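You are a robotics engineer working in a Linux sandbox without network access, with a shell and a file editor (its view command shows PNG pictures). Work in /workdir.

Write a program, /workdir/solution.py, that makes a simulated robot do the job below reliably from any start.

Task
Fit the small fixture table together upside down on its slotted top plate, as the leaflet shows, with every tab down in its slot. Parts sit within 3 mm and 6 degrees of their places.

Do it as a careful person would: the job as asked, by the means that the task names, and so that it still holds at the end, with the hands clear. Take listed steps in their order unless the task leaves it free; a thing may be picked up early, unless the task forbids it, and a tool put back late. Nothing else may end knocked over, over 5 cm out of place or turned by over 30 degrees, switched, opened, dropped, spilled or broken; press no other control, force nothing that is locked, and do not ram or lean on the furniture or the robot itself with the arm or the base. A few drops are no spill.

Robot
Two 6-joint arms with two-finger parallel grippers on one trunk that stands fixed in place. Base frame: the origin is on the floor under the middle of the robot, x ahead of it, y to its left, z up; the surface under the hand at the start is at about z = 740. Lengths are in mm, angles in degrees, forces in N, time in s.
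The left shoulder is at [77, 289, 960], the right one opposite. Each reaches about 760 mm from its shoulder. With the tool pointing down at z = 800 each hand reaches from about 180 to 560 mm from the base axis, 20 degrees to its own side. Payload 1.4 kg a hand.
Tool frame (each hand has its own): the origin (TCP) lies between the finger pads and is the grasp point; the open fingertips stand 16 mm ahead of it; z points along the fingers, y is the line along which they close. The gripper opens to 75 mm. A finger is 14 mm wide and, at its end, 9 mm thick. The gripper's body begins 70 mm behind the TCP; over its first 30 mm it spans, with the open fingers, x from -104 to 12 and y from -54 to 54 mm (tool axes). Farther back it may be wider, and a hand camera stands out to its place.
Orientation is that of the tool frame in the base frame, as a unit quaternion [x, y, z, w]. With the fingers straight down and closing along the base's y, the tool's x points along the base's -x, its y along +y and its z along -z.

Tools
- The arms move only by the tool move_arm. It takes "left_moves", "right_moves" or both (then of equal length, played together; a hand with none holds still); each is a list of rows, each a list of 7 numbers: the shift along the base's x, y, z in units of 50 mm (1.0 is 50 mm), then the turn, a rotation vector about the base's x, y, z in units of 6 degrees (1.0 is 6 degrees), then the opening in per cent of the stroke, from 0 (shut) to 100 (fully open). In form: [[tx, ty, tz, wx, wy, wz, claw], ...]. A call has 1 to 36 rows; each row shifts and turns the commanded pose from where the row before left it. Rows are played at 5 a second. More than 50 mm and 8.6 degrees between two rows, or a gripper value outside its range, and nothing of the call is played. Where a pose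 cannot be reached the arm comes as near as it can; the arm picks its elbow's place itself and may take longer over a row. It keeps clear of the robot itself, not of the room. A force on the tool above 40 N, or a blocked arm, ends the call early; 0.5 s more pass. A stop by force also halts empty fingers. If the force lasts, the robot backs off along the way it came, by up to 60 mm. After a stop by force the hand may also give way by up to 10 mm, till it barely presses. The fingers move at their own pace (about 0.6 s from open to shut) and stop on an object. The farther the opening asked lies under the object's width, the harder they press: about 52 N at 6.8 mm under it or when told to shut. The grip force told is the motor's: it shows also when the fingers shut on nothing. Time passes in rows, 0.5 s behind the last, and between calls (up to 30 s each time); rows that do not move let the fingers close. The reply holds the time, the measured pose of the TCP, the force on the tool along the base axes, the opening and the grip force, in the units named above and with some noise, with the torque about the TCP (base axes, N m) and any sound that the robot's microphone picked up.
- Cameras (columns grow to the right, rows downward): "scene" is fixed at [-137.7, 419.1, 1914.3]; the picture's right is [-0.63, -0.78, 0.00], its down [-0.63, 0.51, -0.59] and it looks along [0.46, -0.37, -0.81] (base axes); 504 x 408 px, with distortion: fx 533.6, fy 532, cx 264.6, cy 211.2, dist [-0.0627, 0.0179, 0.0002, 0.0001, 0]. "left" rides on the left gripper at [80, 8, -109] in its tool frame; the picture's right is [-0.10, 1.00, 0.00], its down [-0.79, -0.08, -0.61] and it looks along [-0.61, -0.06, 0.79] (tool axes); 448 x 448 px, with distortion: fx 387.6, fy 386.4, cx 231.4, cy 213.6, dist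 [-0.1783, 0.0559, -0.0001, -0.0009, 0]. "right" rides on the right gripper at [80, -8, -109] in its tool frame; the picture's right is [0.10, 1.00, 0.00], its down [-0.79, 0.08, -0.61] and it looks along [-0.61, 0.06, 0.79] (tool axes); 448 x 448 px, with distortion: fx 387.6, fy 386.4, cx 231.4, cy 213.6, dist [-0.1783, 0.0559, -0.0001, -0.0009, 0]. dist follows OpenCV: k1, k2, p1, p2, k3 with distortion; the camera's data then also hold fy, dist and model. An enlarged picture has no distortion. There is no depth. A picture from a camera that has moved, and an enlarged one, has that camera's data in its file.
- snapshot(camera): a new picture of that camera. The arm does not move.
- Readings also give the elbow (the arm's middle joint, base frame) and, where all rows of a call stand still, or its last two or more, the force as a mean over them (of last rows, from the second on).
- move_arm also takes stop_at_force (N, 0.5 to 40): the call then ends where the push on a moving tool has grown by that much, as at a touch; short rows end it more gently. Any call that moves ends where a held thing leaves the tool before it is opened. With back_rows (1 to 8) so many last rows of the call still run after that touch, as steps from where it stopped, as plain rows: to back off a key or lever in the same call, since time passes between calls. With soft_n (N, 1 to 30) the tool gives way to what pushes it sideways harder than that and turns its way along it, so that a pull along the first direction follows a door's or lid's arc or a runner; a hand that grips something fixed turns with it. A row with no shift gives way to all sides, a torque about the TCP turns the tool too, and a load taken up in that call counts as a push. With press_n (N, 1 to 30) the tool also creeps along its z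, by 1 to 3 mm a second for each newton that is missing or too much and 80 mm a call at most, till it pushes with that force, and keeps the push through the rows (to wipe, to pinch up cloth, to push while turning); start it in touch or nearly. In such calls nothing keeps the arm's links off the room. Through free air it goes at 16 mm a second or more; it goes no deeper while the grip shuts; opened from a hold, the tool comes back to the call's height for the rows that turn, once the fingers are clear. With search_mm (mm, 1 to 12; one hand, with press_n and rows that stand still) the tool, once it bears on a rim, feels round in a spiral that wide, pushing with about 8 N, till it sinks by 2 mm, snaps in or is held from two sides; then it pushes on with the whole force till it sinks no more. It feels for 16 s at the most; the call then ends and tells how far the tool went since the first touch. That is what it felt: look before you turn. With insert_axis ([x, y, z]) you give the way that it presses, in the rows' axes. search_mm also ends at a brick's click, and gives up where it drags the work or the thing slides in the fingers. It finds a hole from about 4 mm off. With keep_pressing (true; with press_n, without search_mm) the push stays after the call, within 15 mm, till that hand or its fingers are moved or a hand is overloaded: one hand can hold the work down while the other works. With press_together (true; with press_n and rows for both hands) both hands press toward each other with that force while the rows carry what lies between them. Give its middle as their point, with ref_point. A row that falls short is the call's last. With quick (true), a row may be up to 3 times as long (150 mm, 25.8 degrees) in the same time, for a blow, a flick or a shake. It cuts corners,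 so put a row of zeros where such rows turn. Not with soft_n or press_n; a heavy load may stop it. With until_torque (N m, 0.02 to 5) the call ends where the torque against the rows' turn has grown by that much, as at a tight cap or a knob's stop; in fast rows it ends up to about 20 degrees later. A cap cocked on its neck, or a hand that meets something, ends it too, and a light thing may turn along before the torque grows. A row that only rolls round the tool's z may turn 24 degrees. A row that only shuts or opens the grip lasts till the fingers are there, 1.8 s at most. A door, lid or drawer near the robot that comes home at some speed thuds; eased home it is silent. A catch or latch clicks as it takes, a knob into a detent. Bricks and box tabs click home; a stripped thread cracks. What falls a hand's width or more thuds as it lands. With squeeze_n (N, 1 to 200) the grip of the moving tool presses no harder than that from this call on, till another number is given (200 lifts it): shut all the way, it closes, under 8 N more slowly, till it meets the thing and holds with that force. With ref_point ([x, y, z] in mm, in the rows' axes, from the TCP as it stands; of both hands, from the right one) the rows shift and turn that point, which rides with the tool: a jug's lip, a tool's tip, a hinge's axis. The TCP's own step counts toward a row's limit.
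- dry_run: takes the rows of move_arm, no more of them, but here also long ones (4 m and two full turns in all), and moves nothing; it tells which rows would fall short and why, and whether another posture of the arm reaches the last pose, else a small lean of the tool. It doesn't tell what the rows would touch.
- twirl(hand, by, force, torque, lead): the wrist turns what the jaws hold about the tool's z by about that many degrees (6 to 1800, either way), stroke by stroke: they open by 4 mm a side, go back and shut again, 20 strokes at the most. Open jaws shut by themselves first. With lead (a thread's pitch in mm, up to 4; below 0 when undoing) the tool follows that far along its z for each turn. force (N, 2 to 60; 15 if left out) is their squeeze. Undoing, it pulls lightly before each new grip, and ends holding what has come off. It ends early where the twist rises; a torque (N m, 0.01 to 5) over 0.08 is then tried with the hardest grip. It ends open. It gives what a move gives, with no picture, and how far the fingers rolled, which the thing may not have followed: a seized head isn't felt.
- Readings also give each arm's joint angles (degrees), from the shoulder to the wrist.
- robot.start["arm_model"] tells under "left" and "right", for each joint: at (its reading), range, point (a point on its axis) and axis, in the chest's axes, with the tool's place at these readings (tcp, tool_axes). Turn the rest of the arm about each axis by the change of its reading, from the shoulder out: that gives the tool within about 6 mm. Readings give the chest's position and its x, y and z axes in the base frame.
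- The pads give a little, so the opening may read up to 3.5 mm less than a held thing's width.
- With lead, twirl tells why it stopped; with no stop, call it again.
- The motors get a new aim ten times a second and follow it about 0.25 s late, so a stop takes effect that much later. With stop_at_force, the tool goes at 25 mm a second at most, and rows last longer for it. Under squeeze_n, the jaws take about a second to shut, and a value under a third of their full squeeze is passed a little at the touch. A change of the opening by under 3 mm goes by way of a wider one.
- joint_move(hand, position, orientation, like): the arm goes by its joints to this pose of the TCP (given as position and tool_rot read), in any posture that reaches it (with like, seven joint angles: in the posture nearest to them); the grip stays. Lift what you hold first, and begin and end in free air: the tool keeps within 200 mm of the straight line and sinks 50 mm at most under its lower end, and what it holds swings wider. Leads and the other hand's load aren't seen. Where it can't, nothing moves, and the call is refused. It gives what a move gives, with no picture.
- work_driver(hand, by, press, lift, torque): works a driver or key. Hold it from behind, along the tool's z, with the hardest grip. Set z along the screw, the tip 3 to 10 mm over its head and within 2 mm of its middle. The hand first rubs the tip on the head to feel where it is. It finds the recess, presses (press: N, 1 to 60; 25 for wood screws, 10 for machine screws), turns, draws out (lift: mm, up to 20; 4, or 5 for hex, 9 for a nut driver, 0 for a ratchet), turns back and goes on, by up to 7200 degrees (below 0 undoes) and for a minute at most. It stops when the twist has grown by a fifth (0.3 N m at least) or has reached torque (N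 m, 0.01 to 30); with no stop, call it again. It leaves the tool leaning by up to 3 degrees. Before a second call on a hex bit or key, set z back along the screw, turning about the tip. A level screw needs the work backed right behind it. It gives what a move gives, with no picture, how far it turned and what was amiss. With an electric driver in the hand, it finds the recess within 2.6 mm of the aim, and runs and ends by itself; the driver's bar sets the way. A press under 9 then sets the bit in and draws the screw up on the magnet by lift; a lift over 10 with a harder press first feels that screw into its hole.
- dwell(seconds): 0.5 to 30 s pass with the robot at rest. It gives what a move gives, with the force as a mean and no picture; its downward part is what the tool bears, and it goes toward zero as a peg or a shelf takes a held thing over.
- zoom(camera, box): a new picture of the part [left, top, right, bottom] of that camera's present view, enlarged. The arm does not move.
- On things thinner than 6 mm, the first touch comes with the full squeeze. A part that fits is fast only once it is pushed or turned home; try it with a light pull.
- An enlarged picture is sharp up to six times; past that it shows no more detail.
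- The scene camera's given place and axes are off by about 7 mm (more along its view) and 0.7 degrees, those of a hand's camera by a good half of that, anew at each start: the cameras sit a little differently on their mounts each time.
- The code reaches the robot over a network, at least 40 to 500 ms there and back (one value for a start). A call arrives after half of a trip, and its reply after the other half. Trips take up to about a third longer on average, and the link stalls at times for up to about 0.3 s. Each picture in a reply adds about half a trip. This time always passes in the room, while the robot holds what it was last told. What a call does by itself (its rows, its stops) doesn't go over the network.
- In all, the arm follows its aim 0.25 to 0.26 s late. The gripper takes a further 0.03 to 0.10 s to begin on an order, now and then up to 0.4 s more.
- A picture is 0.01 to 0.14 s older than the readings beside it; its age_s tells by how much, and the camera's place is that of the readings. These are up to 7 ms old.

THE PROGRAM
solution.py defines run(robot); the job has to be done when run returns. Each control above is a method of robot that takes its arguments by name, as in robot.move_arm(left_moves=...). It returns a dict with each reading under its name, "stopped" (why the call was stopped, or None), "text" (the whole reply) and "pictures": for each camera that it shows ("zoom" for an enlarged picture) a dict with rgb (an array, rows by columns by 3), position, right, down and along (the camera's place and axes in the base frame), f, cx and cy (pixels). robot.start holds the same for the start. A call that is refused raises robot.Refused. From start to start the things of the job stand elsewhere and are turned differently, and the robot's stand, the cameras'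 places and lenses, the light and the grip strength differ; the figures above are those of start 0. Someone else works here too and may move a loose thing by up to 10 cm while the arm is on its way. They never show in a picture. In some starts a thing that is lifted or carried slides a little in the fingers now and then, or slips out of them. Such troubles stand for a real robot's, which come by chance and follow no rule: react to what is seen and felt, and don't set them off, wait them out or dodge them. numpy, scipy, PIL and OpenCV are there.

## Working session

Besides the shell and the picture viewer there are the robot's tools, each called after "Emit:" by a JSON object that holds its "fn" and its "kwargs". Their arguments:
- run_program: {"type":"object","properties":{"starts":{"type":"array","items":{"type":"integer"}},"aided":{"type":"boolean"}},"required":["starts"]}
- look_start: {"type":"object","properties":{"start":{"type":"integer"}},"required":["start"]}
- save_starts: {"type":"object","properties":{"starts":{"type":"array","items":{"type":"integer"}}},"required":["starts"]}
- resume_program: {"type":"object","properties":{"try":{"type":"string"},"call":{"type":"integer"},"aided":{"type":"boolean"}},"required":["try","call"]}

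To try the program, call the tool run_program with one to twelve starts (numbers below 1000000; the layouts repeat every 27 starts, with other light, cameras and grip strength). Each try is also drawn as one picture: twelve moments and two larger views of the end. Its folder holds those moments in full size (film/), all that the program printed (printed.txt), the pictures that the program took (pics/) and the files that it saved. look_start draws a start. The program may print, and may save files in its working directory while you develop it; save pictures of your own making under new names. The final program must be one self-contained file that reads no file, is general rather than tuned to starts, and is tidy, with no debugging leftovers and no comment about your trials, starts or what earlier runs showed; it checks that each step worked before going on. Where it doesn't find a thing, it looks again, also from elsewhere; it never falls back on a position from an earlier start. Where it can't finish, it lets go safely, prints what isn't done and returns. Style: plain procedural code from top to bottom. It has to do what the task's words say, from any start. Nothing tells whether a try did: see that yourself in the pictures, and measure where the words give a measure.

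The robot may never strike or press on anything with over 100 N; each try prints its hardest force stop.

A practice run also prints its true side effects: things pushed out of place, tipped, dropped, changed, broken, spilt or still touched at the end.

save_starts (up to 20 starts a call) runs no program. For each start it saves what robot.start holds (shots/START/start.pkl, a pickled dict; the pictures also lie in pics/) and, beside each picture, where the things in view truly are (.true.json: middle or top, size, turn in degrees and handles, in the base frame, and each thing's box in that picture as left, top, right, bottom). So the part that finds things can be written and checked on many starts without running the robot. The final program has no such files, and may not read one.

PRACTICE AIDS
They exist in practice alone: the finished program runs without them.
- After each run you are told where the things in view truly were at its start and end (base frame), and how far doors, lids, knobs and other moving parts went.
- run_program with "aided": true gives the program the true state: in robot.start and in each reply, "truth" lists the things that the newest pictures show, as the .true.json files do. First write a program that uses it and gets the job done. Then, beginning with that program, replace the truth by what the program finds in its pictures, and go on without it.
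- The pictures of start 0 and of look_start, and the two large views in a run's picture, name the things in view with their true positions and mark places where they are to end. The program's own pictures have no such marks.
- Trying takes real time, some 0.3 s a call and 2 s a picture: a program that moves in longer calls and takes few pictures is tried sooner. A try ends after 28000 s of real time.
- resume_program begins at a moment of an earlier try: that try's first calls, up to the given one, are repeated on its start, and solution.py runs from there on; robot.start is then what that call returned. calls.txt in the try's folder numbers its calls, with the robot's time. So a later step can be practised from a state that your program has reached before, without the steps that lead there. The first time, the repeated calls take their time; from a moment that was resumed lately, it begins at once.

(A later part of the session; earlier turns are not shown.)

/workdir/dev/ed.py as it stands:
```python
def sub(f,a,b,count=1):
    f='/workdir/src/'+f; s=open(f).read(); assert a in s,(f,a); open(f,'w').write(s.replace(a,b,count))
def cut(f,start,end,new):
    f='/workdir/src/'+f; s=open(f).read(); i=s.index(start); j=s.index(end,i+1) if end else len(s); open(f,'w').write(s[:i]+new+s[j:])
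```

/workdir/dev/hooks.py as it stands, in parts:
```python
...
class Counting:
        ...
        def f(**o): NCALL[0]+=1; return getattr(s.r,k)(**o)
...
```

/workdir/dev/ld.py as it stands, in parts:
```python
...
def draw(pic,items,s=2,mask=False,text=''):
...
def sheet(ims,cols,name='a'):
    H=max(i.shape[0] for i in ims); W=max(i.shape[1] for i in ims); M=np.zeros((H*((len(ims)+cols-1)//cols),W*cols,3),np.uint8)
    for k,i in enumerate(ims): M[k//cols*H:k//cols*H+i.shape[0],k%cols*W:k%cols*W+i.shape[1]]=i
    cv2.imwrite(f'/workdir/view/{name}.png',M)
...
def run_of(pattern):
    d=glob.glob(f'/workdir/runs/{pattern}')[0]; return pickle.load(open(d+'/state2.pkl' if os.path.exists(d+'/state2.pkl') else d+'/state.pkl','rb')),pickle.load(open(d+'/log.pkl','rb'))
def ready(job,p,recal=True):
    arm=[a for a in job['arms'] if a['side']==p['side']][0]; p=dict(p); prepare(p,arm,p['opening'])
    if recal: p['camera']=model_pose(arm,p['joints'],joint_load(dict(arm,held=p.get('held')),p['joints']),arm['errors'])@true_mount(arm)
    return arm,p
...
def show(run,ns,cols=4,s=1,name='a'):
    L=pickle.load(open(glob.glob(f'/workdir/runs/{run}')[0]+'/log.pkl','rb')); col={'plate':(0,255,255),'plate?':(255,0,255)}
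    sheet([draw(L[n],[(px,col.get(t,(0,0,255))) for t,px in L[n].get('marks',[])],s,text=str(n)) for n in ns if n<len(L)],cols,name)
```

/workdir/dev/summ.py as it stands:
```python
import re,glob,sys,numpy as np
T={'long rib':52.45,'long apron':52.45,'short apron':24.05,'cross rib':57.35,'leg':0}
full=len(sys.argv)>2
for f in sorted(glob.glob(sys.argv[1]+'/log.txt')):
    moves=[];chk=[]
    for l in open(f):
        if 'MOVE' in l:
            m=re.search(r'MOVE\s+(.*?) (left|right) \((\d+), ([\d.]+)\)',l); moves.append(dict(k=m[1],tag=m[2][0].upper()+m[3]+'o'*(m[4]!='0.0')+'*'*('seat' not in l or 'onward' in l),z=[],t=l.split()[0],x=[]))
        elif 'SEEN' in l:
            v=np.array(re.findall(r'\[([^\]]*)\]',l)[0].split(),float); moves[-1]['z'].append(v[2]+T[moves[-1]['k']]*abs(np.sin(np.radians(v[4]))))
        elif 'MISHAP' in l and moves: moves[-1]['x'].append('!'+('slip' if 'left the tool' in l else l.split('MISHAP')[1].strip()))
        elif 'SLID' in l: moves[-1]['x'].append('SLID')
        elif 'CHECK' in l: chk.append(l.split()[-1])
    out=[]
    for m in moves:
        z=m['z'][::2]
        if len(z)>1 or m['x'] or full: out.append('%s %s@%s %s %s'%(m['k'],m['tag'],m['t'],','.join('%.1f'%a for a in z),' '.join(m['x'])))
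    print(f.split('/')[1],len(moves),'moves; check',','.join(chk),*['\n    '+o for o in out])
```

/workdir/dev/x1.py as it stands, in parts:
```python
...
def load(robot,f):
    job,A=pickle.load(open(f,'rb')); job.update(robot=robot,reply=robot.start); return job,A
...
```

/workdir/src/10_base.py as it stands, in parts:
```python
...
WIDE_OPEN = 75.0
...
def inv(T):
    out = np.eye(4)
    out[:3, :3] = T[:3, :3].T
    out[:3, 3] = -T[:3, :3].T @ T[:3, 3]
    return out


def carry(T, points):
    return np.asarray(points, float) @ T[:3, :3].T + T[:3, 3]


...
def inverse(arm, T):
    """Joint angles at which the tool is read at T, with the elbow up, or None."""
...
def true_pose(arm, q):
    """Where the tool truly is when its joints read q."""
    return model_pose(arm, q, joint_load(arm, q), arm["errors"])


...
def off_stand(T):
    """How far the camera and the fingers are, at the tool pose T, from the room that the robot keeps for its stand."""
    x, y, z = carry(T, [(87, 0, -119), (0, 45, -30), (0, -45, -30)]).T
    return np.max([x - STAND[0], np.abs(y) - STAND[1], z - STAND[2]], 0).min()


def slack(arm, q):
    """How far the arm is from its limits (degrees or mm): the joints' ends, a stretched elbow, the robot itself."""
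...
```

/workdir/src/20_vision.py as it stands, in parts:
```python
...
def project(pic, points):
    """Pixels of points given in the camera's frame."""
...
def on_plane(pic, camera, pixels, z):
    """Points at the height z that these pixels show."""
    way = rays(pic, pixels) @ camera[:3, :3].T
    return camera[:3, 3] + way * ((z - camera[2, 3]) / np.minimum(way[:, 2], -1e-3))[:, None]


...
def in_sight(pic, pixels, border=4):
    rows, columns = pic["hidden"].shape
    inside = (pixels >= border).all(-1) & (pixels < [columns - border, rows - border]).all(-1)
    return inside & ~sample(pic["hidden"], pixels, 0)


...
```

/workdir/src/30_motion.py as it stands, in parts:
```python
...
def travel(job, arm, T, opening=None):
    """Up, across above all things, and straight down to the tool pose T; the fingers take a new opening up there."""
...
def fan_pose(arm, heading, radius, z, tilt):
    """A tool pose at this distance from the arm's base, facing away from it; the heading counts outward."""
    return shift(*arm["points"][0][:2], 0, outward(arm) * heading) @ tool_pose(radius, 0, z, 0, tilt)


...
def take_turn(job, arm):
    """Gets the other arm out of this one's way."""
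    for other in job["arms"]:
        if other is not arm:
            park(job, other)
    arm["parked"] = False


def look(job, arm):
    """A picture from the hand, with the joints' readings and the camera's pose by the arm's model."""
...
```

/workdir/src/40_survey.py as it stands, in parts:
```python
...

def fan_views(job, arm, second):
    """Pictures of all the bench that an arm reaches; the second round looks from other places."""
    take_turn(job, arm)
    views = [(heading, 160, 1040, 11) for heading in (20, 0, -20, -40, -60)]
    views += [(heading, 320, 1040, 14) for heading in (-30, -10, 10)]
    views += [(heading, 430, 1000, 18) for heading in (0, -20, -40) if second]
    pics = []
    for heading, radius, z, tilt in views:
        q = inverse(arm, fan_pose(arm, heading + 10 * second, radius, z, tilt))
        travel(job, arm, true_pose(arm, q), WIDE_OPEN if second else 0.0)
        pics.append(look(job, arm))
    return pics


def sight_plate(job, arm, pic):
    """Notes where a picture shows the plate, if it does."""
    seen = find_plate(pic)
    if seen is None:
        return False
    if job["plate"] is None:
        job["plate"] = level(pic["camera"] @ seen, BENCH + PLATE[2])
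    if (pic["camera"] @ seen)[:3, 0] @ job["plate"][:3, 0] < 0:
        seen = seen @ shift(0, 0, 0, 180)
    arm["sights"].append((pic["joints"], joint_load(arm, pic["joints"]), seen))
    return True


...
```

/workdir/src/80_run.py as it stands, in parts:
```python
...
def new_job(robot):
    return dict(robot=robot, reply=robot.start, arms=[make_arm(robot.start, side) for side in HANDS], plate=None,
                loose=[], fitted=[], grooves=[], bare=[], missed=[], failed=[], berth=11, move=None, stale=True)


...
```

```bash
cd /workdir; cat > /tmp/t.py <<'E'
__name__='x'
exec(open('/workdir/dev/ld.py').read())
job,L=run_of('055_start214')
print(len(L),job['plate'][:2,3],[(a['errors'].round(1)) for a in job['arms']])
P=np.array([231-0,-251,830.])
ims=[]
for p in L[:60]+L[-40:]:
    arm,q=ready(job,p)
    px=project(q,carry(inv(q['camera']),[P]))
    if (px>-30).all() and (px<478).all():
        print(p['n'],p['side'],px.round(),in_sight(q,px),q['camera'][:3,3].round())
        ims.append(draw(q,[(px,(0,0,255))],1,True,str(p['n'])))
sheet(ims[:8],4)
E
python3 /tmp/t.py
```

```text
349 [385.09  64.38] [array([-0.2, -0.6, -0.9,  1.5,  0. , -0.2,  0.4, -0.9, -0.5,  0.6,  0.4,  1.9, -2.4,  0. , -0.6,  0. ,  0.7, -2.4,  5.6,  0.3,  0.3,  0.2]), array([ 0.8, -1.1, -0. , -0.5,  0.9,  4.1,  0.4, -0.7, -0.5, -0.1, -0.4, -1.9, -0.6, -0.2, -0.8,  0. ,  4.2,  2.1,  1.1, -0.1,  0.3,  0.1])]
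3 left [[ 33. 280.]] [ True] [ 109.  272. 1128.]
4 left [[169. 302.]] [False] [  96.  255. 1128.]
10 left [[189. 381.]] [False] [422. 208. 974.]
11 left [[ 16. 281.]] [ True] [332. 213. 943.]
14 right [[369. -23.]] [False] [ 118. -317. 1130.]
15 right [[289.  13.]] [ True] [ 118. -296. 1131.]
16 right [[210.  18.]] [ True] [ 113. -275. 1131.]
17 right [[132.  -3.]] [False] [ 100. -258. 1131.]
29 right [[330.   1.]] [False] [ 119. -306. 1131.]
30 right [[251.  17.]] [ True] [ 117. -286. 1131.]
31 right [[171.   9.]] [ True] [ 106. -266. 1132.]
32 right [[ 93. -23.]] [False] [  91. -251. 1131.]
43 left [[103. 294.]] [False] [ 103.  263. 1128.]
52 left [[ 82. 376.]] [False] [431. 176. 902.]
53 left [[ 79. 434.]] [False] [431. 175. 845.]
54 left [[ -4. 386.]] [False] [345. 245. 962.]
57 left [[146. 380.]] [False] [353. 177. 902.]
58 left [[150. 430.]] [False] [354. 175. 849.]
59 left [[ 63. 396.]] [False] [268. 243. 964.]
314 left [[ 33. 281.]] [ True] [ 109.  273. 1128.]
315 left [[168. 301.]] [False] [  96.  256. 1129.]
319 right [[368. -19.]] [False] [ 116. -316. 1132.]
320 right [[289.  12.]] [ True] [ 118. -295. 1132.]
321 right [[211.  16.]] [ True] [ 112. -275. 1131.]
322 right [[132.  -4.]] [False] [ 100. -258. 1131.]
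328 right [[330.  -2.]] [False] [ 119. -306. 1131.]
329 right [[249.  16.]] [ True] [ 116. -285. 1131.]
330 right [[169.  12.]] [ True] [ 106. -266. 1131.]
331 right [[ 93. -21.]] [False] [  92. -251. 1130.]
342 left [[101. 295.]] [False] [ 102.  264. 1128.]
```

```bash
cd /workdir; cat > /tmp/t.py <<'E'
__name__='x'
exec(open('/workdir/dev/ld.py').read())
show('055_start214',[3,4,15,16,17,19,30,31],4,1)
job,L=run_of('055_start214')
arm=job['arms'][1]
for r,z,t in ((160,1040,11),(160,1040,4),(160,1040,0),(170,1040,0),(180,1040,-3),(200,1040,-8),(160,1060,0),(220,1020,-12),(200,1000,-10)):
    q=inverse(arm,fan_pose(arm,0,r,z,t)); T=fan_pose(arm,0,r,z,t); C=T@arm['mount']
    pic=L[15]
    print(r,z,t,None if q is None else q.round(),round(slack(arm,q),1),[ (on_plane(pic,C,[(224,v)],830)[0,0]-60).round() for v in (0,20,224,300)], [ (on_plane(pic,C,[(224,v)],787)[0,0]-60).round() for v in (0,20,224,300)])
print(arm['range'])
import pickle
Ls=pickle.load(open('/workdir/dev/layouts.pkl','rb')); print(type(Ls), list(Ls.items())[0] if isinstance(Ls,dict) else Ls[0])
E
python3 /tmp/t.py
```

```text
160 1040 11 [ -0. -23. 108.  84.  90.  -0.] 4.1 [np.float64(162.0), np.float64(177.0), np.float64(423.0), np.float64(613.0)] [np.float64(176.0), np.float64(194.0), np.float64(475.0), np.float64(691.0)]
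160 1040 4 [ -0. -17. 104.  88.  90.  -0.] -0.3 [np.float64(136.0), np.float64(151.0), np.float64(367.0), np.float64(510.0)] [np.float64(145.0), np.float64(162.0), np.float64(407.0), np.float64(569.0)]
160 1040 0 [ -0. -13. 102.  91.  90.  -0.] -2.8 [np.float64(122.0), np.float64(137.0), np.float64(341.0), np.float64(465.0)] [np.float64(128.0), np.float64(145.0), np.float64(376.0), np.float64(517.0)]
170 1040 0 [ -0. -11. 101.  90.  90.  -0.] -2.3 [np.float64(132.0), np.float64(147.0), np.float64(351.0), np.float64(475.0)] [np.float64(138.0), np.float64(155.0), np.float64(386.0), np.float64(527.0)]
180 1040 -3 [-0. -6. 97. 92. 90. -0.] -3.9 [np.float64(131.0), np.float64(146.0), np.float64(343.0), np.float64(457.0)] [np.float64(135.0), np.float64(151.0), np.float64(374.0), np.float64(503.0)]
200 1040 -8 [-0.  2. 91. 95. 90. -0.] -7.2 [np.float64(133.0), np.float64(148.0), np.float64(336.0), np.float64(436.0)] [np.float64(133.0), np.float64(150.0), np.float64(362.0), np.float64(475.0)]
160 1060 0 [ -0. -12.  97.  95.  90.  -0.] -7.2 [np.float64(125.0), np.float64(140.0), np.float64(357.0), np.float64(489.0)] [np.float64(130.0), np.float64(148.0), np.float64(392.0), np.float64(541.0)]
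220 1020 -12 [-0.  9. 89. 94. 90. -0.] -6.0 [np.float64(140.0), np.float64(154.0), np.float64(326.0), np.float64(413.0)] [np.float64(136.0), np.float64(153.0), np.float64(348.0), np.float64(447.0)]
200 1000 -10 [ -0.   3. 100.  87.  90.  -0.] 0.5 [np.float64(127.0), np.float64(141.0), np.float64(303.0), np.float64(388.0)] [np.float64(126.0), np.float64(141.0), np.float64(327.0), np.float64(425.0)]
[[-148.  173.]
 [ -88.  118.]
 [   2.  175.]
 [ -88.   88.]
 [   2.  178.]
 [-118.  118.]]
<class 'dict'> (0, {'P': (489.0, 10.0), 'legs': [(456.0, -459.0, -9.0), (593.0, -492.0, 80.0), (372.0, -153.0, 42.0), (423.0, -282.0, -150.0)]})
```

View /workdir/view/a.png

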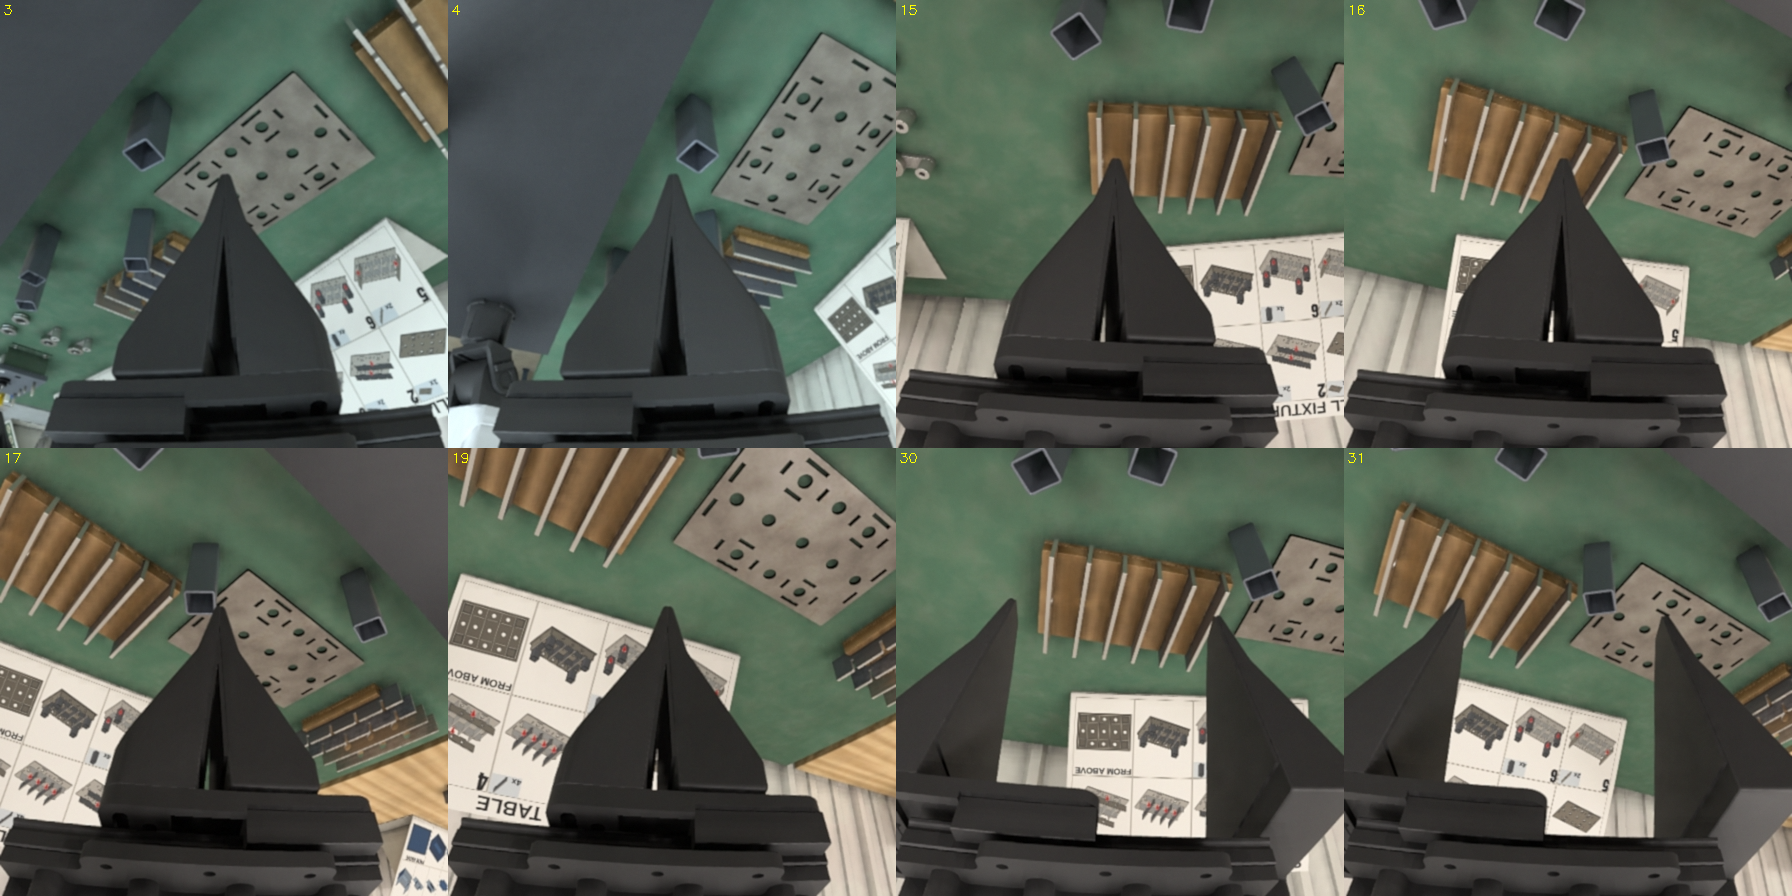

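```bash
cd /workdir; cat > /tmp/t.py <<'E'
__name__='x'
exec(open('/workdir/dev/ld.py').read())
job,L=run_of('055_start214')
arm=job['arms'][1]; pic=L[15]
for r,z,t in ((200,980,-8),(180,980,-6),(170,985,-4),(160,990,-2),(150,1000,2),(140,1000,4),(160,1000,0),(180,970,-10),(165,980,-6)):
    q=inverse(arm,fan_pose(arm,0,r,z,t)); T=fan_pose(arm,0,r,z,t); C=T@arm['mount']
    print(r,z,t,None if q is None else q.round(),round(slack(arm,q),1),round(off_stand(T)),[ int(on_plane(pic,C,[(224,v)],830)[0,0]-60) for v in (0,20,224,300)])
Ls=pickle.load(open('/workdir/dev/layouts.pkl','rb'))
rs=sorted((round(min(np.hypot(x-60,y-s*300) for s in (-1,1))),k,x,y) for k,v in Ls.items() for x,y,_ in v['legs'])
print(rs[:12],rs[-12:])
print(Ls[25])
E
python3 /tmp/t.py; cat dev/plan_test.py; python3 dev/summ.py 'runs/055*' | cut -c1-200
```

```text
200 980 -8 [ -0.   1. 105.  81.  90.  -0.] 6.5 138 [133, 146, 299, 381]
180 980 -6 [ -0.  -5. 111.  80.  90.  -0.] 7.7 138 [118, 131, 286, 373]
170 985 -4 [ -0.  -9. 113.  80.  90.  -0.] 7.5 143 [114, 126, 288, 380]
160 990 -2 [ -0. -13. 114.  81.  90.  -0.] 7.2 148 [110, 122, 290, 389]
150 1000 2 [ -0. -19. 115.  81.  90.  -0.] 6.6 158 [112, 125, 308, 424]
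140 1000 4 [ -0. -23. 118.  81.  90.  -0.] 6.8 158 [108, 121, 309, 433]
160 1000 0 [ -0. -15. 113.  82.  90.  -0.] 6.1 158 [116, 129, 308, 417]
180 970 -10 [ -0.  -1. 111.  81.  90.  -0.] 7.4 128 [108, 120, 266, 342]
165 980 -6 [ -0.  -8. 114.  81.  90.  -0.] 7.3 138 [103, 116, 271, 358]
[(178, 25, 231.0, -251.0), (185, 5, 245.0, -306.0), (191, 10, 241.0, -240.0), (200, 25, 256.0, -338.0), (207, 2, 243.0, -203.0), (214, 20, 273.0, -322.0), (226, 1, 283.0, -262.0), (229, 10, 287.0, -331.0), (230, 16, 290.0, -313.0), (231, 15, 284.0, -242.0), (238, 14, 284.0, -219.0), (249, 19, 306.0, -264.0)] [(471, 4, np.float64(513.3661292915525), np.float64(-426.6387217214183)), (488, 21, 531.0, -428.0), (503, 18, 533.0, -470.0), (531, 5, 552.0, 99.0), (567, 0, 593.0, -492.0), (577, 21, 572.0, -34.0), (581, 11, 567.0, -17.0), (588, 6, np.float64(603.3888211111158), np.float64(74.51273836025635)), (604, 7, 612.0, -55.0), (609, 12, np.float64(599.2744965344014), np.float64(18.014941985942244)), (624, 22, 614.0, -13.0), (628, 14, 672.0, -443.0)]
{'P': (389.0, 60.0), 'legs': [(256.0, -338.0, 35.0), (224.0, 45.0, -15.0), (323.0, -115.0, 132.0), (231.0, -251.0, -97.0)]}
exec(open('/workdir/dev/ld.py').read())
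LAY=pickle.load(open('/workdir/dev/layouts.pkl','rb'))
def leaflet(n):
    for f in glob.glob(f'/workdir/shots/{n}/pics/*.true.json'):
        for t in json.load(open(f))['things']:
            if t['name']=='leaflet' and abs(t['centre'][1]-LAY[n]['P'][1])<250: return t
def leaf_boxes(t):
    T=shift(t['centre'][0],t['centre'][1],740,t['yaw']+90)
    return [(T@shift(0,0,z+11),np.array([96.5*(1-z/265),210,11])) for z in range(0,265,22)]
def make(n):
    s=start_of(n); px,py=LAY[n]['P']
    tr=[('long rib',15,201),('long rib',15,247),('long apron',15,293),('long apron',15,339)]+[('cross rib',55,-185-40*i) for i in range(4)]+[('short apron',55,-345),('short apron',55,-385)]
    loose=[dict(kind=k,pose=shift(px+x,py+y,787)) for k,x,y in tr]+[dict(kind='leg',pose=shift(x,y,830,w)) for x,y,w in LAY[n]['legs']]
    for k in range(4-len(LAY[n]['legs'])): loose.append(dict(kind='leg',pose=shift(px-120+50*k,py-450-60*k,830,20)))
    for p in loose: p.update(seat=None,onward=False)
    bare=np.array([(x,y) for x in range(int(px)-160,int(px)+150,25) for y in range(-520,500,25)],float)
    return dict(arms=[make_arm(s,h) for h in HANDS],plate=shift(px,py,746),loose=loose,fitted=[],failed=[],berth=11,lying=[],grooves=[p['pose'] for p in loose[:10]],bare=bare)
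if __name__=='__main__':
  for n in map(int,sys.argv[1:]):
    job=make(n); lf=leaflet(n); out=[]; t0=time.time(); worst=99
    try:
      for kind in list(SHEETS)+['leg']:
        k=0
        while any(p['kind']==kind for p in job['loose']):
            m=next_move(job,kind); p=m['part']; k+=1
            if k>12: raise Mishap('loop')
            if lf: worst=min([worst]+[gap(carry(m[e]@grip_pose(p['kind'],m['grip']),hand_points(50)),leaf_boxes(lf)) for e in('source','goal')])
            tag=m['arm']['side'][0].upper()+str(m['grip'][0])+'o'*(m['grip'][1]>0)+'(%d)'%m['cost']
            if m['seat'] is None or m['onward']: p.update(pose=m['goal'],seat=m['seat'],onward=m['onward']); out.append('*%s%s>%d,%d'%(p['kind'][:1],tag,*m['goal'][:2,3]))
            else: job['loose']=[o for o in job['loose'] if o is not p]; job['fitted'].append(dict(p,seat=m['seat'])); out.append(tag)
        out.append('|')
    except Mishap as e: out.append('FAIL '+str(e))
    print(n,LAY[n]['P'],' '.join(out),'leaf %d'%worst,'%ds'%(time.time()-t0),flush=True)
055_start190 18 moves; check 0
055_start193 15 moves; check 0
055_start195 15 moves; check 0
055_start196 18 moves; check 1,0 
    leg R42*@825.8  !slip
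055_start197 18 moves; check 0 
    long rib L20@129.5  !slip
055_start202 19 moves; check 0 
    cross rib L28@569.0 20.7,2.8 
055_start204 15 moves; check 0
055_start206 17 moves; check 0 
    short apron L20@608.8  !slip 
    short apron L20@642.8  !slip
055_start210 15 moves; check 0
055_start212 14 moves; check 1,0
055_start213 14 moves; check 0 
    long rib L20@195.6 6.9,1.2 
055_start214 14 moves; check  
    long apron L20@622.4  !slip 
    leg L20@934.6 -0.4 !no leg is to be seen !no leg is to be seen !no leg is to be seen !no leg is to be seen !no leg is to be seen !no leg is to be seen !no leg is to be seen
```

```bash
cd /workdir; cat > /tmp/e.py <<'E'
exec(open('/workdir/dev/ed.py').read())
cut('40_survey.py','def fan_views','def sight_plate','''def fan_views(job, arm, second):
    """Pictures of the bench round an arm; the second round looks from other places, nearer and farther too."""
    take_turn(job, arm)
    views = [(heading, 165, 990, -2) for heading in (-50, -25, 0, 20) if second]
    views += [(heading, 160, 1040, 11) for heading in (20, 0, -20, -40, -60)]
    views += [(heading, 320, 1040, 14) for heading in (-30, -10, 10)]
    views += [(heading, 430, 1000, 18) for heading in (0, -20, -40) if second]
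    aside, pics = 10 * second - 5 * (job["surveys"] % 2), []
    for heading, radius, z, tilt in views:
        q = inverse(arm, fan_pose(arm, heading + aside, radius, z, tilt))
        travel(job, arm, true_pose(arm, q), WIDE_OPEN if second else 0.0)
        pics.append(look(job, arm))
    return pics


''')
sub('40_survey.py','''    pics = []
    for second in (False, True):''','''    pics = []
    job["surveys"] += 1
    for second in (False, True):''')
sub('40_survey.py','10 * second - 5 * (job["surveys"] % 2)','10 * second - 5 * (job["surveys"] % 2 == 0)')
sub('80_run.py','berth=11, move=None, stale=True)','berth=11, move=None, stale=True, surveys=0)')
E
python3 /tmp/e.py; grep -n "berth" src/*; cat src/[1-8]*.py | grep -v "NOTE(" | awk 'length>120' | wc -l;  cat src/[1-8]*.py | grep -v "NOTE(" | awk 'length>125' | wc -l; cat dev/x_res.py; ls runs/055_start214/states
```

```text
src/50_plan.py:55:        cost = 1.5 * max(0, 12 - room) + roll / 30 + sum(14 if d < job["berth"] else np.clip(20 - d, 0, 13) for d, _ in gaps)
src/50_plan.py:58:            best = (cost, A, [leg for d, leg in gaps if d < job["berth"]])
src/50_plan.py:145:    for job["berth"] in (11, 5, 1):
src/80_run.py:138:                loose=[], fitted=[], grooves=[], bare=[], missed=[], failed=[], berth=11, move=None, stale=True, surveys=0)
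38
19
def run(robot):
    job=load(Counting(robot),'/workdir/runs/RUN/states/CALL.pkl')
    job['missed']=[]
    for a in job['arms']: a['aim']=joints_now(job,a)
    try:
        kind,place=WHAT
        job['loose']=[p for p in job['loose'] if not(p['kind']==kind and np.linalg.norm(p['pose'][:2,3]-place[:2])<RAD)]
        pick_up_fallen(job,kind,np.array(place,float))
        if kind=='leg':
            p=job['loose'][-1]; inspect(job,[a for a in job['arms'] if not a['parked']][0],p,p['pose'])
        elif job['loose'][-1]['seat'] is not None: check_seat(job,job['loose'][-1])
    except Mishap as e:
        say('MISHAP',e); print(e)
    finally:
        save(job); dump()
103.pkl
129.pkl
157.pkl
178.pkl
199.pkl
222.pkl
244.pkl
270.pkl
284.pkl
311.pkl
338.pkl
364.pkl
387.pkl
411.pkl
```

```bash
cd /workdir; grep -H "MISHAP" runs/03[0-9]*/log.txt runs/044*/log.txt runs/055*/log.txt | grep -v "held thing left" | sed 's/runs.//; s/.log.txt//' | cut -c1-130 | awk '{k=$1 $4 $5 $6 $7; if(!(k in s)){s[k]=1; print}}' | head -40; grep -h "inspect" runs/044*/log.txt runs/055*/log.txt runs/039*/log.txt | python3 -c "
import sys,re,numpy as np
out=[]
for l in sys.stdin:
    m=re.findall(r'\[([^\]]*)\]',l); v=np.array(m[0].split(),float)
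    if np.abs(v[:2]).max()>9: out.append(l.strip()[:110])
print(len(out)); print('\n'.join(out[:20]))"
```

```text
030_start22: 785.7 MISHAP  a long apron does not go into its seat
030_start6: 641.7 MISHAP  the fingers did not get down over a short apron
032_start14:1050.9 MISHAP  no leg is to be seen
032_start14:1177.8 MISHAP  the plate is not where it was
032_start14:1321.2 MISHAP  the plate is not where it was
032_start14:1460.7 MISHAP  the plate is not where it was
032_start14:1595.2 MISHAP  the plate is not where it was
032_start15: 342.0 MISHAP  a pose is out of the right arm's reach
032_start15: 643.4 MISHAP  the fingers closed on no cross rib
032_start15:1449.9 MISHAP  the fingers closed on no short apron
032_start15:1558.7 MISHAP  a short apron does not go into a groove
032_start15:1580.0 MISHAP  a short apron does not go into a groove
032_start15:1600.3 MISHAP  a short apron does not go into a groove
032_start15:1620.8 MISHAP  a short apron does not go into a groove
032_start15:1641.1 MISHAP  a short apron does not go into a groove
032_start15:1661.2 MISHAP  a short apron does not go into a groove
032_start15:1681.3 MISHAP  a short apron does not go into a groove
032_start17: 356.4 MISHAP  a cross rib is not where it was
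032_start17: 420.7 MISHAP  the fingers closed on no cross rib
032_start25: 780.6 MISHAP  the fingers did not get down over a leg
039_start108: 813.8 MISHAP  a long apron does not go into its seat
039_start113: 293.9 MISHAP  a long rib has slipped out of the fingers
039_start113: 459.9 MISHAP  a long rib is not where it was
039_start113: 582.8 MISHAP  no long rib is to be seen
044_start136: 859.3 MISHAP  the fingers did not get down over a leg
044_start136:1141.9 MISHAP  no leg is to be seen
044_start136:1261.2 MISHAP  no leg is to be seen
044_start136:1408.1 MISHAP  no leg is to be seen
044_start136:1552.9 MISHAP  no leg is to be seen
044_start136:1701.9 MISHAP  no leg is to be seen
044_start139: 579.7 MISHAP  a long apron is not where it was
044_start139: 724.3 MISHAP  no long apron is to be seen
044_start139:1180.0 MISHAP  a long apron does not go into its seat
044_start139:1386.7 MISHAP  a long apron is not where it was
044_start154: 910.5 MISHAP  a leg is not where it was
044_start154:1126.2 MISHAP  no leg is to be seen
044_start154:1264.3 MISHAP  no leg is to be seen
044_start154:1429.8 MISHAP  no leg is to be seen
044_start154:1595.1 MISHAP  no leg is to be seen
044_start154:1763.3 MISHAP  no leg is to be seen
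0
```

```bash
cd /workdir; python3 - <<'E'
import glob,pickle,re,numpy as np
LAY=pickle.load(open('dev/layouts.pkl','rb'))
for d in sorted(glob.glob('runs/055*')+glob.glob('runs/044*')+glob.glob('runs/039*')):
    n=int(d.split('start')[1]); fs=sorted(glob.glob(d+'/states/*.pkl'),key=lambda f:int(f.split('/')[-1][:-4]))
    if not fs: continue
    job=pickle.load(open(fs[0],'rb')); lay=LAY[n%27]
    off=job['plate'][:2,3]-lay['P']
    legs=[p['pose'][:2,3] for p in job['loose'] if p['kind']=='leg']
    ds=[round(min(np.hypot(*(l-[x,y])) for l in legs)) for x,y,_ in lay['legs']]
    print(n,off.round(),ds,end=' | ')
E
```

```text
108 [ 12. -15.] [14, 15, 13, 14] | 110 [-8.  5.] [3, 5, 4, 2] | 111 [3. 2.] [3, 3, 3, 4] | 113 [  9. -21.] [22, 31, 32, 11] | 117 [7. 5.] [9, 10, 10, 11] | 118 [ 5. -6.] [5, 9, 4, 5] | 124 [ -7. -10.] [19, 11, 12, 16] | 128 [-13.   8.] [12, 11, 12, 9] | 130 [-4. -1.] [4, 7, 6, 5] | 134 [-1. 11.] [7, 7, 11, 11] | 14 [9. 3.] [9, 10, 15, 18] | 15 [-11.  -6.] [13, 15, 17, 18] | 135 [ 12. -15.] [15, 17, 14, 15] | 136 [  4. -17.] [12, 17, 13, 16] | 138 [2. 1.] [2, 2, 2, 3] | 139 [ 1. -8.] [8, 7, 8, 10] | 140 [  7. -22.] [23, 31, 33, 12] | 141 [-3. 15.] [16, 13, 16, 17] | 144 [7. 5.] [10, 10, 9, 11] | 147 [-3.  2.] [4, 5, 3, 3] | 153 [-5. -7.] [6, 16, 14, 17] | 154 [ 3. -5.] [1, 4, 9, 6] | 157 [-4. -1.] [6, 7, 6, 5] | 161 [-1. 11.] [7, 7, 11, 11] | 190 [  4. -17.] [11, 17, 14, 17] | 193 [ 1. -8.] [11, 8, 8, 8] | 195 [-4. 16.] [17, 14, 17, 17] | 196 [-2. 10.] [16, 11, 10, 8] | 197 [-2. -4.] [9, 11, 6, 4] | 202 [ 16. -13.] [15, 12, 15, 15] | 204 [-11.  -5.] [13, 15, 18, 18] | 206 [-1. -8.] [10, 13, 10, 10] | 210 [-2. -3.] [3, 4, 4, 6] | 212 [-3.  3.] [4, 2, 2, 1] | 213 [-0.  7.] [6, 8, 8, 8] | 214 [-4.  4.] [3, 6, 5, 88] | 
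```

```bash
cd /workdir; for f in src/[1-8]*.py; do grep -v "NOTE(" $f | awk -v f=$f 'length>120 {print f": "$0}'; done
```

```text
src/10_base.py: FINGER = np.array([(-62, -103, 7, 29), (-45, -80, 7, 24), (-25, -52, 6, 15), (-10, -35, 6, 9), (0, -24, 6, 7), (16, -7, 6, 3)])
src/20_vision.py:     solids = [[(x, y, z) for x in (-20, 8) for y in np.linspace(-1, 1, 8) * max(54, opening / 2 + 30) for z in (-61, -85)]]
src/25_find.py:         T = search(pic, T, PLATE_MODEL[::2], [span(3, 1.5), span(3, 1.5), span(8, 8), span(4, 4), span(4, 4), span(2, 2)])
src/25_find.py:     red, blue = (map_coordinates(image, [rows[best], columns], order=1) for image in (sample(pic["colours"][0], pixels), patch))
src/25_find.py:     return T @ shift(0, lines[best][0], 0, np.degrees(lines[best][1])), np.where(seen, np.minimum(middle / top, 1.08), np.nan)
src/25_find.py:         score = np.convolve(np.nan_to_num(np.clip(profile - 0.85, -0.2, 0.05)), np.ones(int(sheet["length"])), "same") / 25
src/25_find.py:                 sheets.append({kind: (row.max(), good[0][1] @ shift(row.argmax() - 90, 0, 0)) for kind, row in zip(SHEETS, scores)})
src/27_lying.py:     """Places near a point, at its height, where a picture shows something like a lying part: even steel in its outline."""
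src/27_lying.py:     marks = np.float32(np.dstack([edges.real, edges.imag, np.maximum(np.abs(edges), seen & not_steel(red, green, blue))]))
src/27_lying.py:     wanted = cv2.circle(np.zeros(red.shape, np.uint8), np.rint((near[:2] - low) / step).astype(int).tolist(), int(reach / step), 1, -1)
src/27_lying.py:         for channel, (points, values) in enumerate([(model, (across ** 2).real), (model, (across ** 2).imag), (inside, -1)]):
src/27_lying.py:     shares = [((met & shown & side).sum() + 1) / ((shown & side).sum() + 2) for side in sides[:4 if kind == "leg" else 5]]
src/40_survey.py:     first = np.r_[job["plate"][:2, 3], yaw_of(job["plate"]), np.ravel([arm["errors"] / ERROR_SPREAD for arm in job["arms"]])]
src/40_survey.py:     found = [("leg", T) for T in legs[:len(free_seats(job, "leg"))]] + sort_sheets(sheets, kinds, job["loose"], job["missed"])
src/50_plan.py:         room = slack(arm, joints_for(arm, beyond @ A @ grip_pose(kind, grip))) if roll < 125 - min(grip[0], 0) / 2 else -1
src/50_plan.py:         cost = 1.5 * max(0, 12 - room) + roll / 30 + sum(14 if d < job["berth"] else np.clip(20 - d, 0, 13) for d, _ in gaps)
src/50_plan.py:     return {(i, grip): stance(job, arm, part, pose, grip, margin) for i, arm in enumerate(job["arms"]) for grip in grips}
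src/50_plan.py:                 if all(np.abs(carry(inv(pose), other["pose"][:3, 3])[1]) > 15 for other in job["loose"] if other["kind"] != "leg")]
src/50_plan.py:     moves = [[dict(best_move(job, part, take, put), seat=seat) for seat, put in zip(seats, puts)] for part, take in zip(parts, takes)]
src/50_plan.py:         pairs = sorted(zip(*linear_sum_assignment(costs)), key=lambda pair: (parts[pair[0]]["seat"] is None, -costs[pair]))
src/60_pick.py:         prior = search(pic, prior, model, [[0], [0], heights - np.mean(heights), [0], [0] if kind == "leg" else pitches, [0]])
src/60_pick.py:         return np.vstack([top_model(kind, 3)] + [line((end, s * THICK / 2, -30), (end, s * THICK / 2, -5), (0, -s, 0), 1) for s in (-1, 1)])
src/70_fit.py:         at = feel(job, arm, goal, ((2 * end, 0, at[2] - 1, start[3], pitch, 0), (3.6 * end, side, -4), 12), on=0.7 * corner)
src/75_fallen.py:             guesses = [T for under in (3, 21, 43) for T in face_guesses(pic, kind, np.r_[place[:2], BENCH + under + width_of(kind)], 170)]
src/75_fallen.py:     racks = [(level(groove, BENCH), np.array([80, 11, RACK_TOP - BENCH - BODY - TAB + GROOVE + 1])) for groove in job["grooves"]]
src/75_fallen.py:     return loose_boxes(job) + fitted_boxes(job) + racks + [(level(job["plate"], BENCH), np.array(PLATE) * [0.5, 0.5, 1])]
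src/75_fallen.py:     steer(job, arm, [(aim_for(arm, shift(0, 0, -deeper) @ T), 4), (aim_for(arm, shift(0, 0, -deeper) @ T, force=(0, 0, -0.6 * deeper)), 2)], rest=1)
src/75_fallen.py:     arm["held"] = dict(kind=kind, width=opening_now(job, arm) + 1, move=None, pinched=where(job, arm), taken=seen, seen=seen)
src/75_fallen.py:     places = sorted(resting_places(job, part), key=lambda pose: abs(np.linalg.norm(pose[:2, 3] - arm["points"][0][:2]) - 340))
src/75_fallen.py:     options = [stance(job, arm, part, pose @ shift(0, 0, 0, yaw), LYING_GRIP, 3) for pose in places[:25] for yaw in (0, 30, 60)]
src/75_fallen.py:     cost, goal, _ = min([option for option in options if not option[2]], key=lambda option: option[0], default=(np.inf, None, []))
src/75_fallen.py:         fits = [fit_face(pic, kind, shift(0, 0, up) @ part["pose"] @ shift(along, 0, 0) @ flip, [], 1) for up in (-9, 0, 9) for along in (-8, 8)]
src/75_fallen.py:     """Holds a pinched sheet out upright; the other hand takes it by its upper edge and stands it in a groove or a seat."""
src/75_fallen.py:     places = [(pose, None) for pose in resting_places(job, part)] + [(job["plate"] @ seat, seat) for seat in free_seats(job, kind)]
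src/80_run.py:     return pose is not None and height_of(kind, offset_of(kind, pose, face(job["plate"] @ part["seat"], pose, kind))) < 2.5
src/80_run.py:                 doubtful = [part for part in doubtful if not is_down(job, part, find_in_seat(job, pic, part["kind"], part["seat"]))]
src/80_run.py:     standing = [part for part in job["loose"] if part["kind"] == kind and part["seat"] is not None and not part["onward"]]
src/80_run.py:                 loose=[], fitted=[], grooves=[], bare=[], missed=[], failed=[], berth=11, move=None, stale=True, surveys=0)
```

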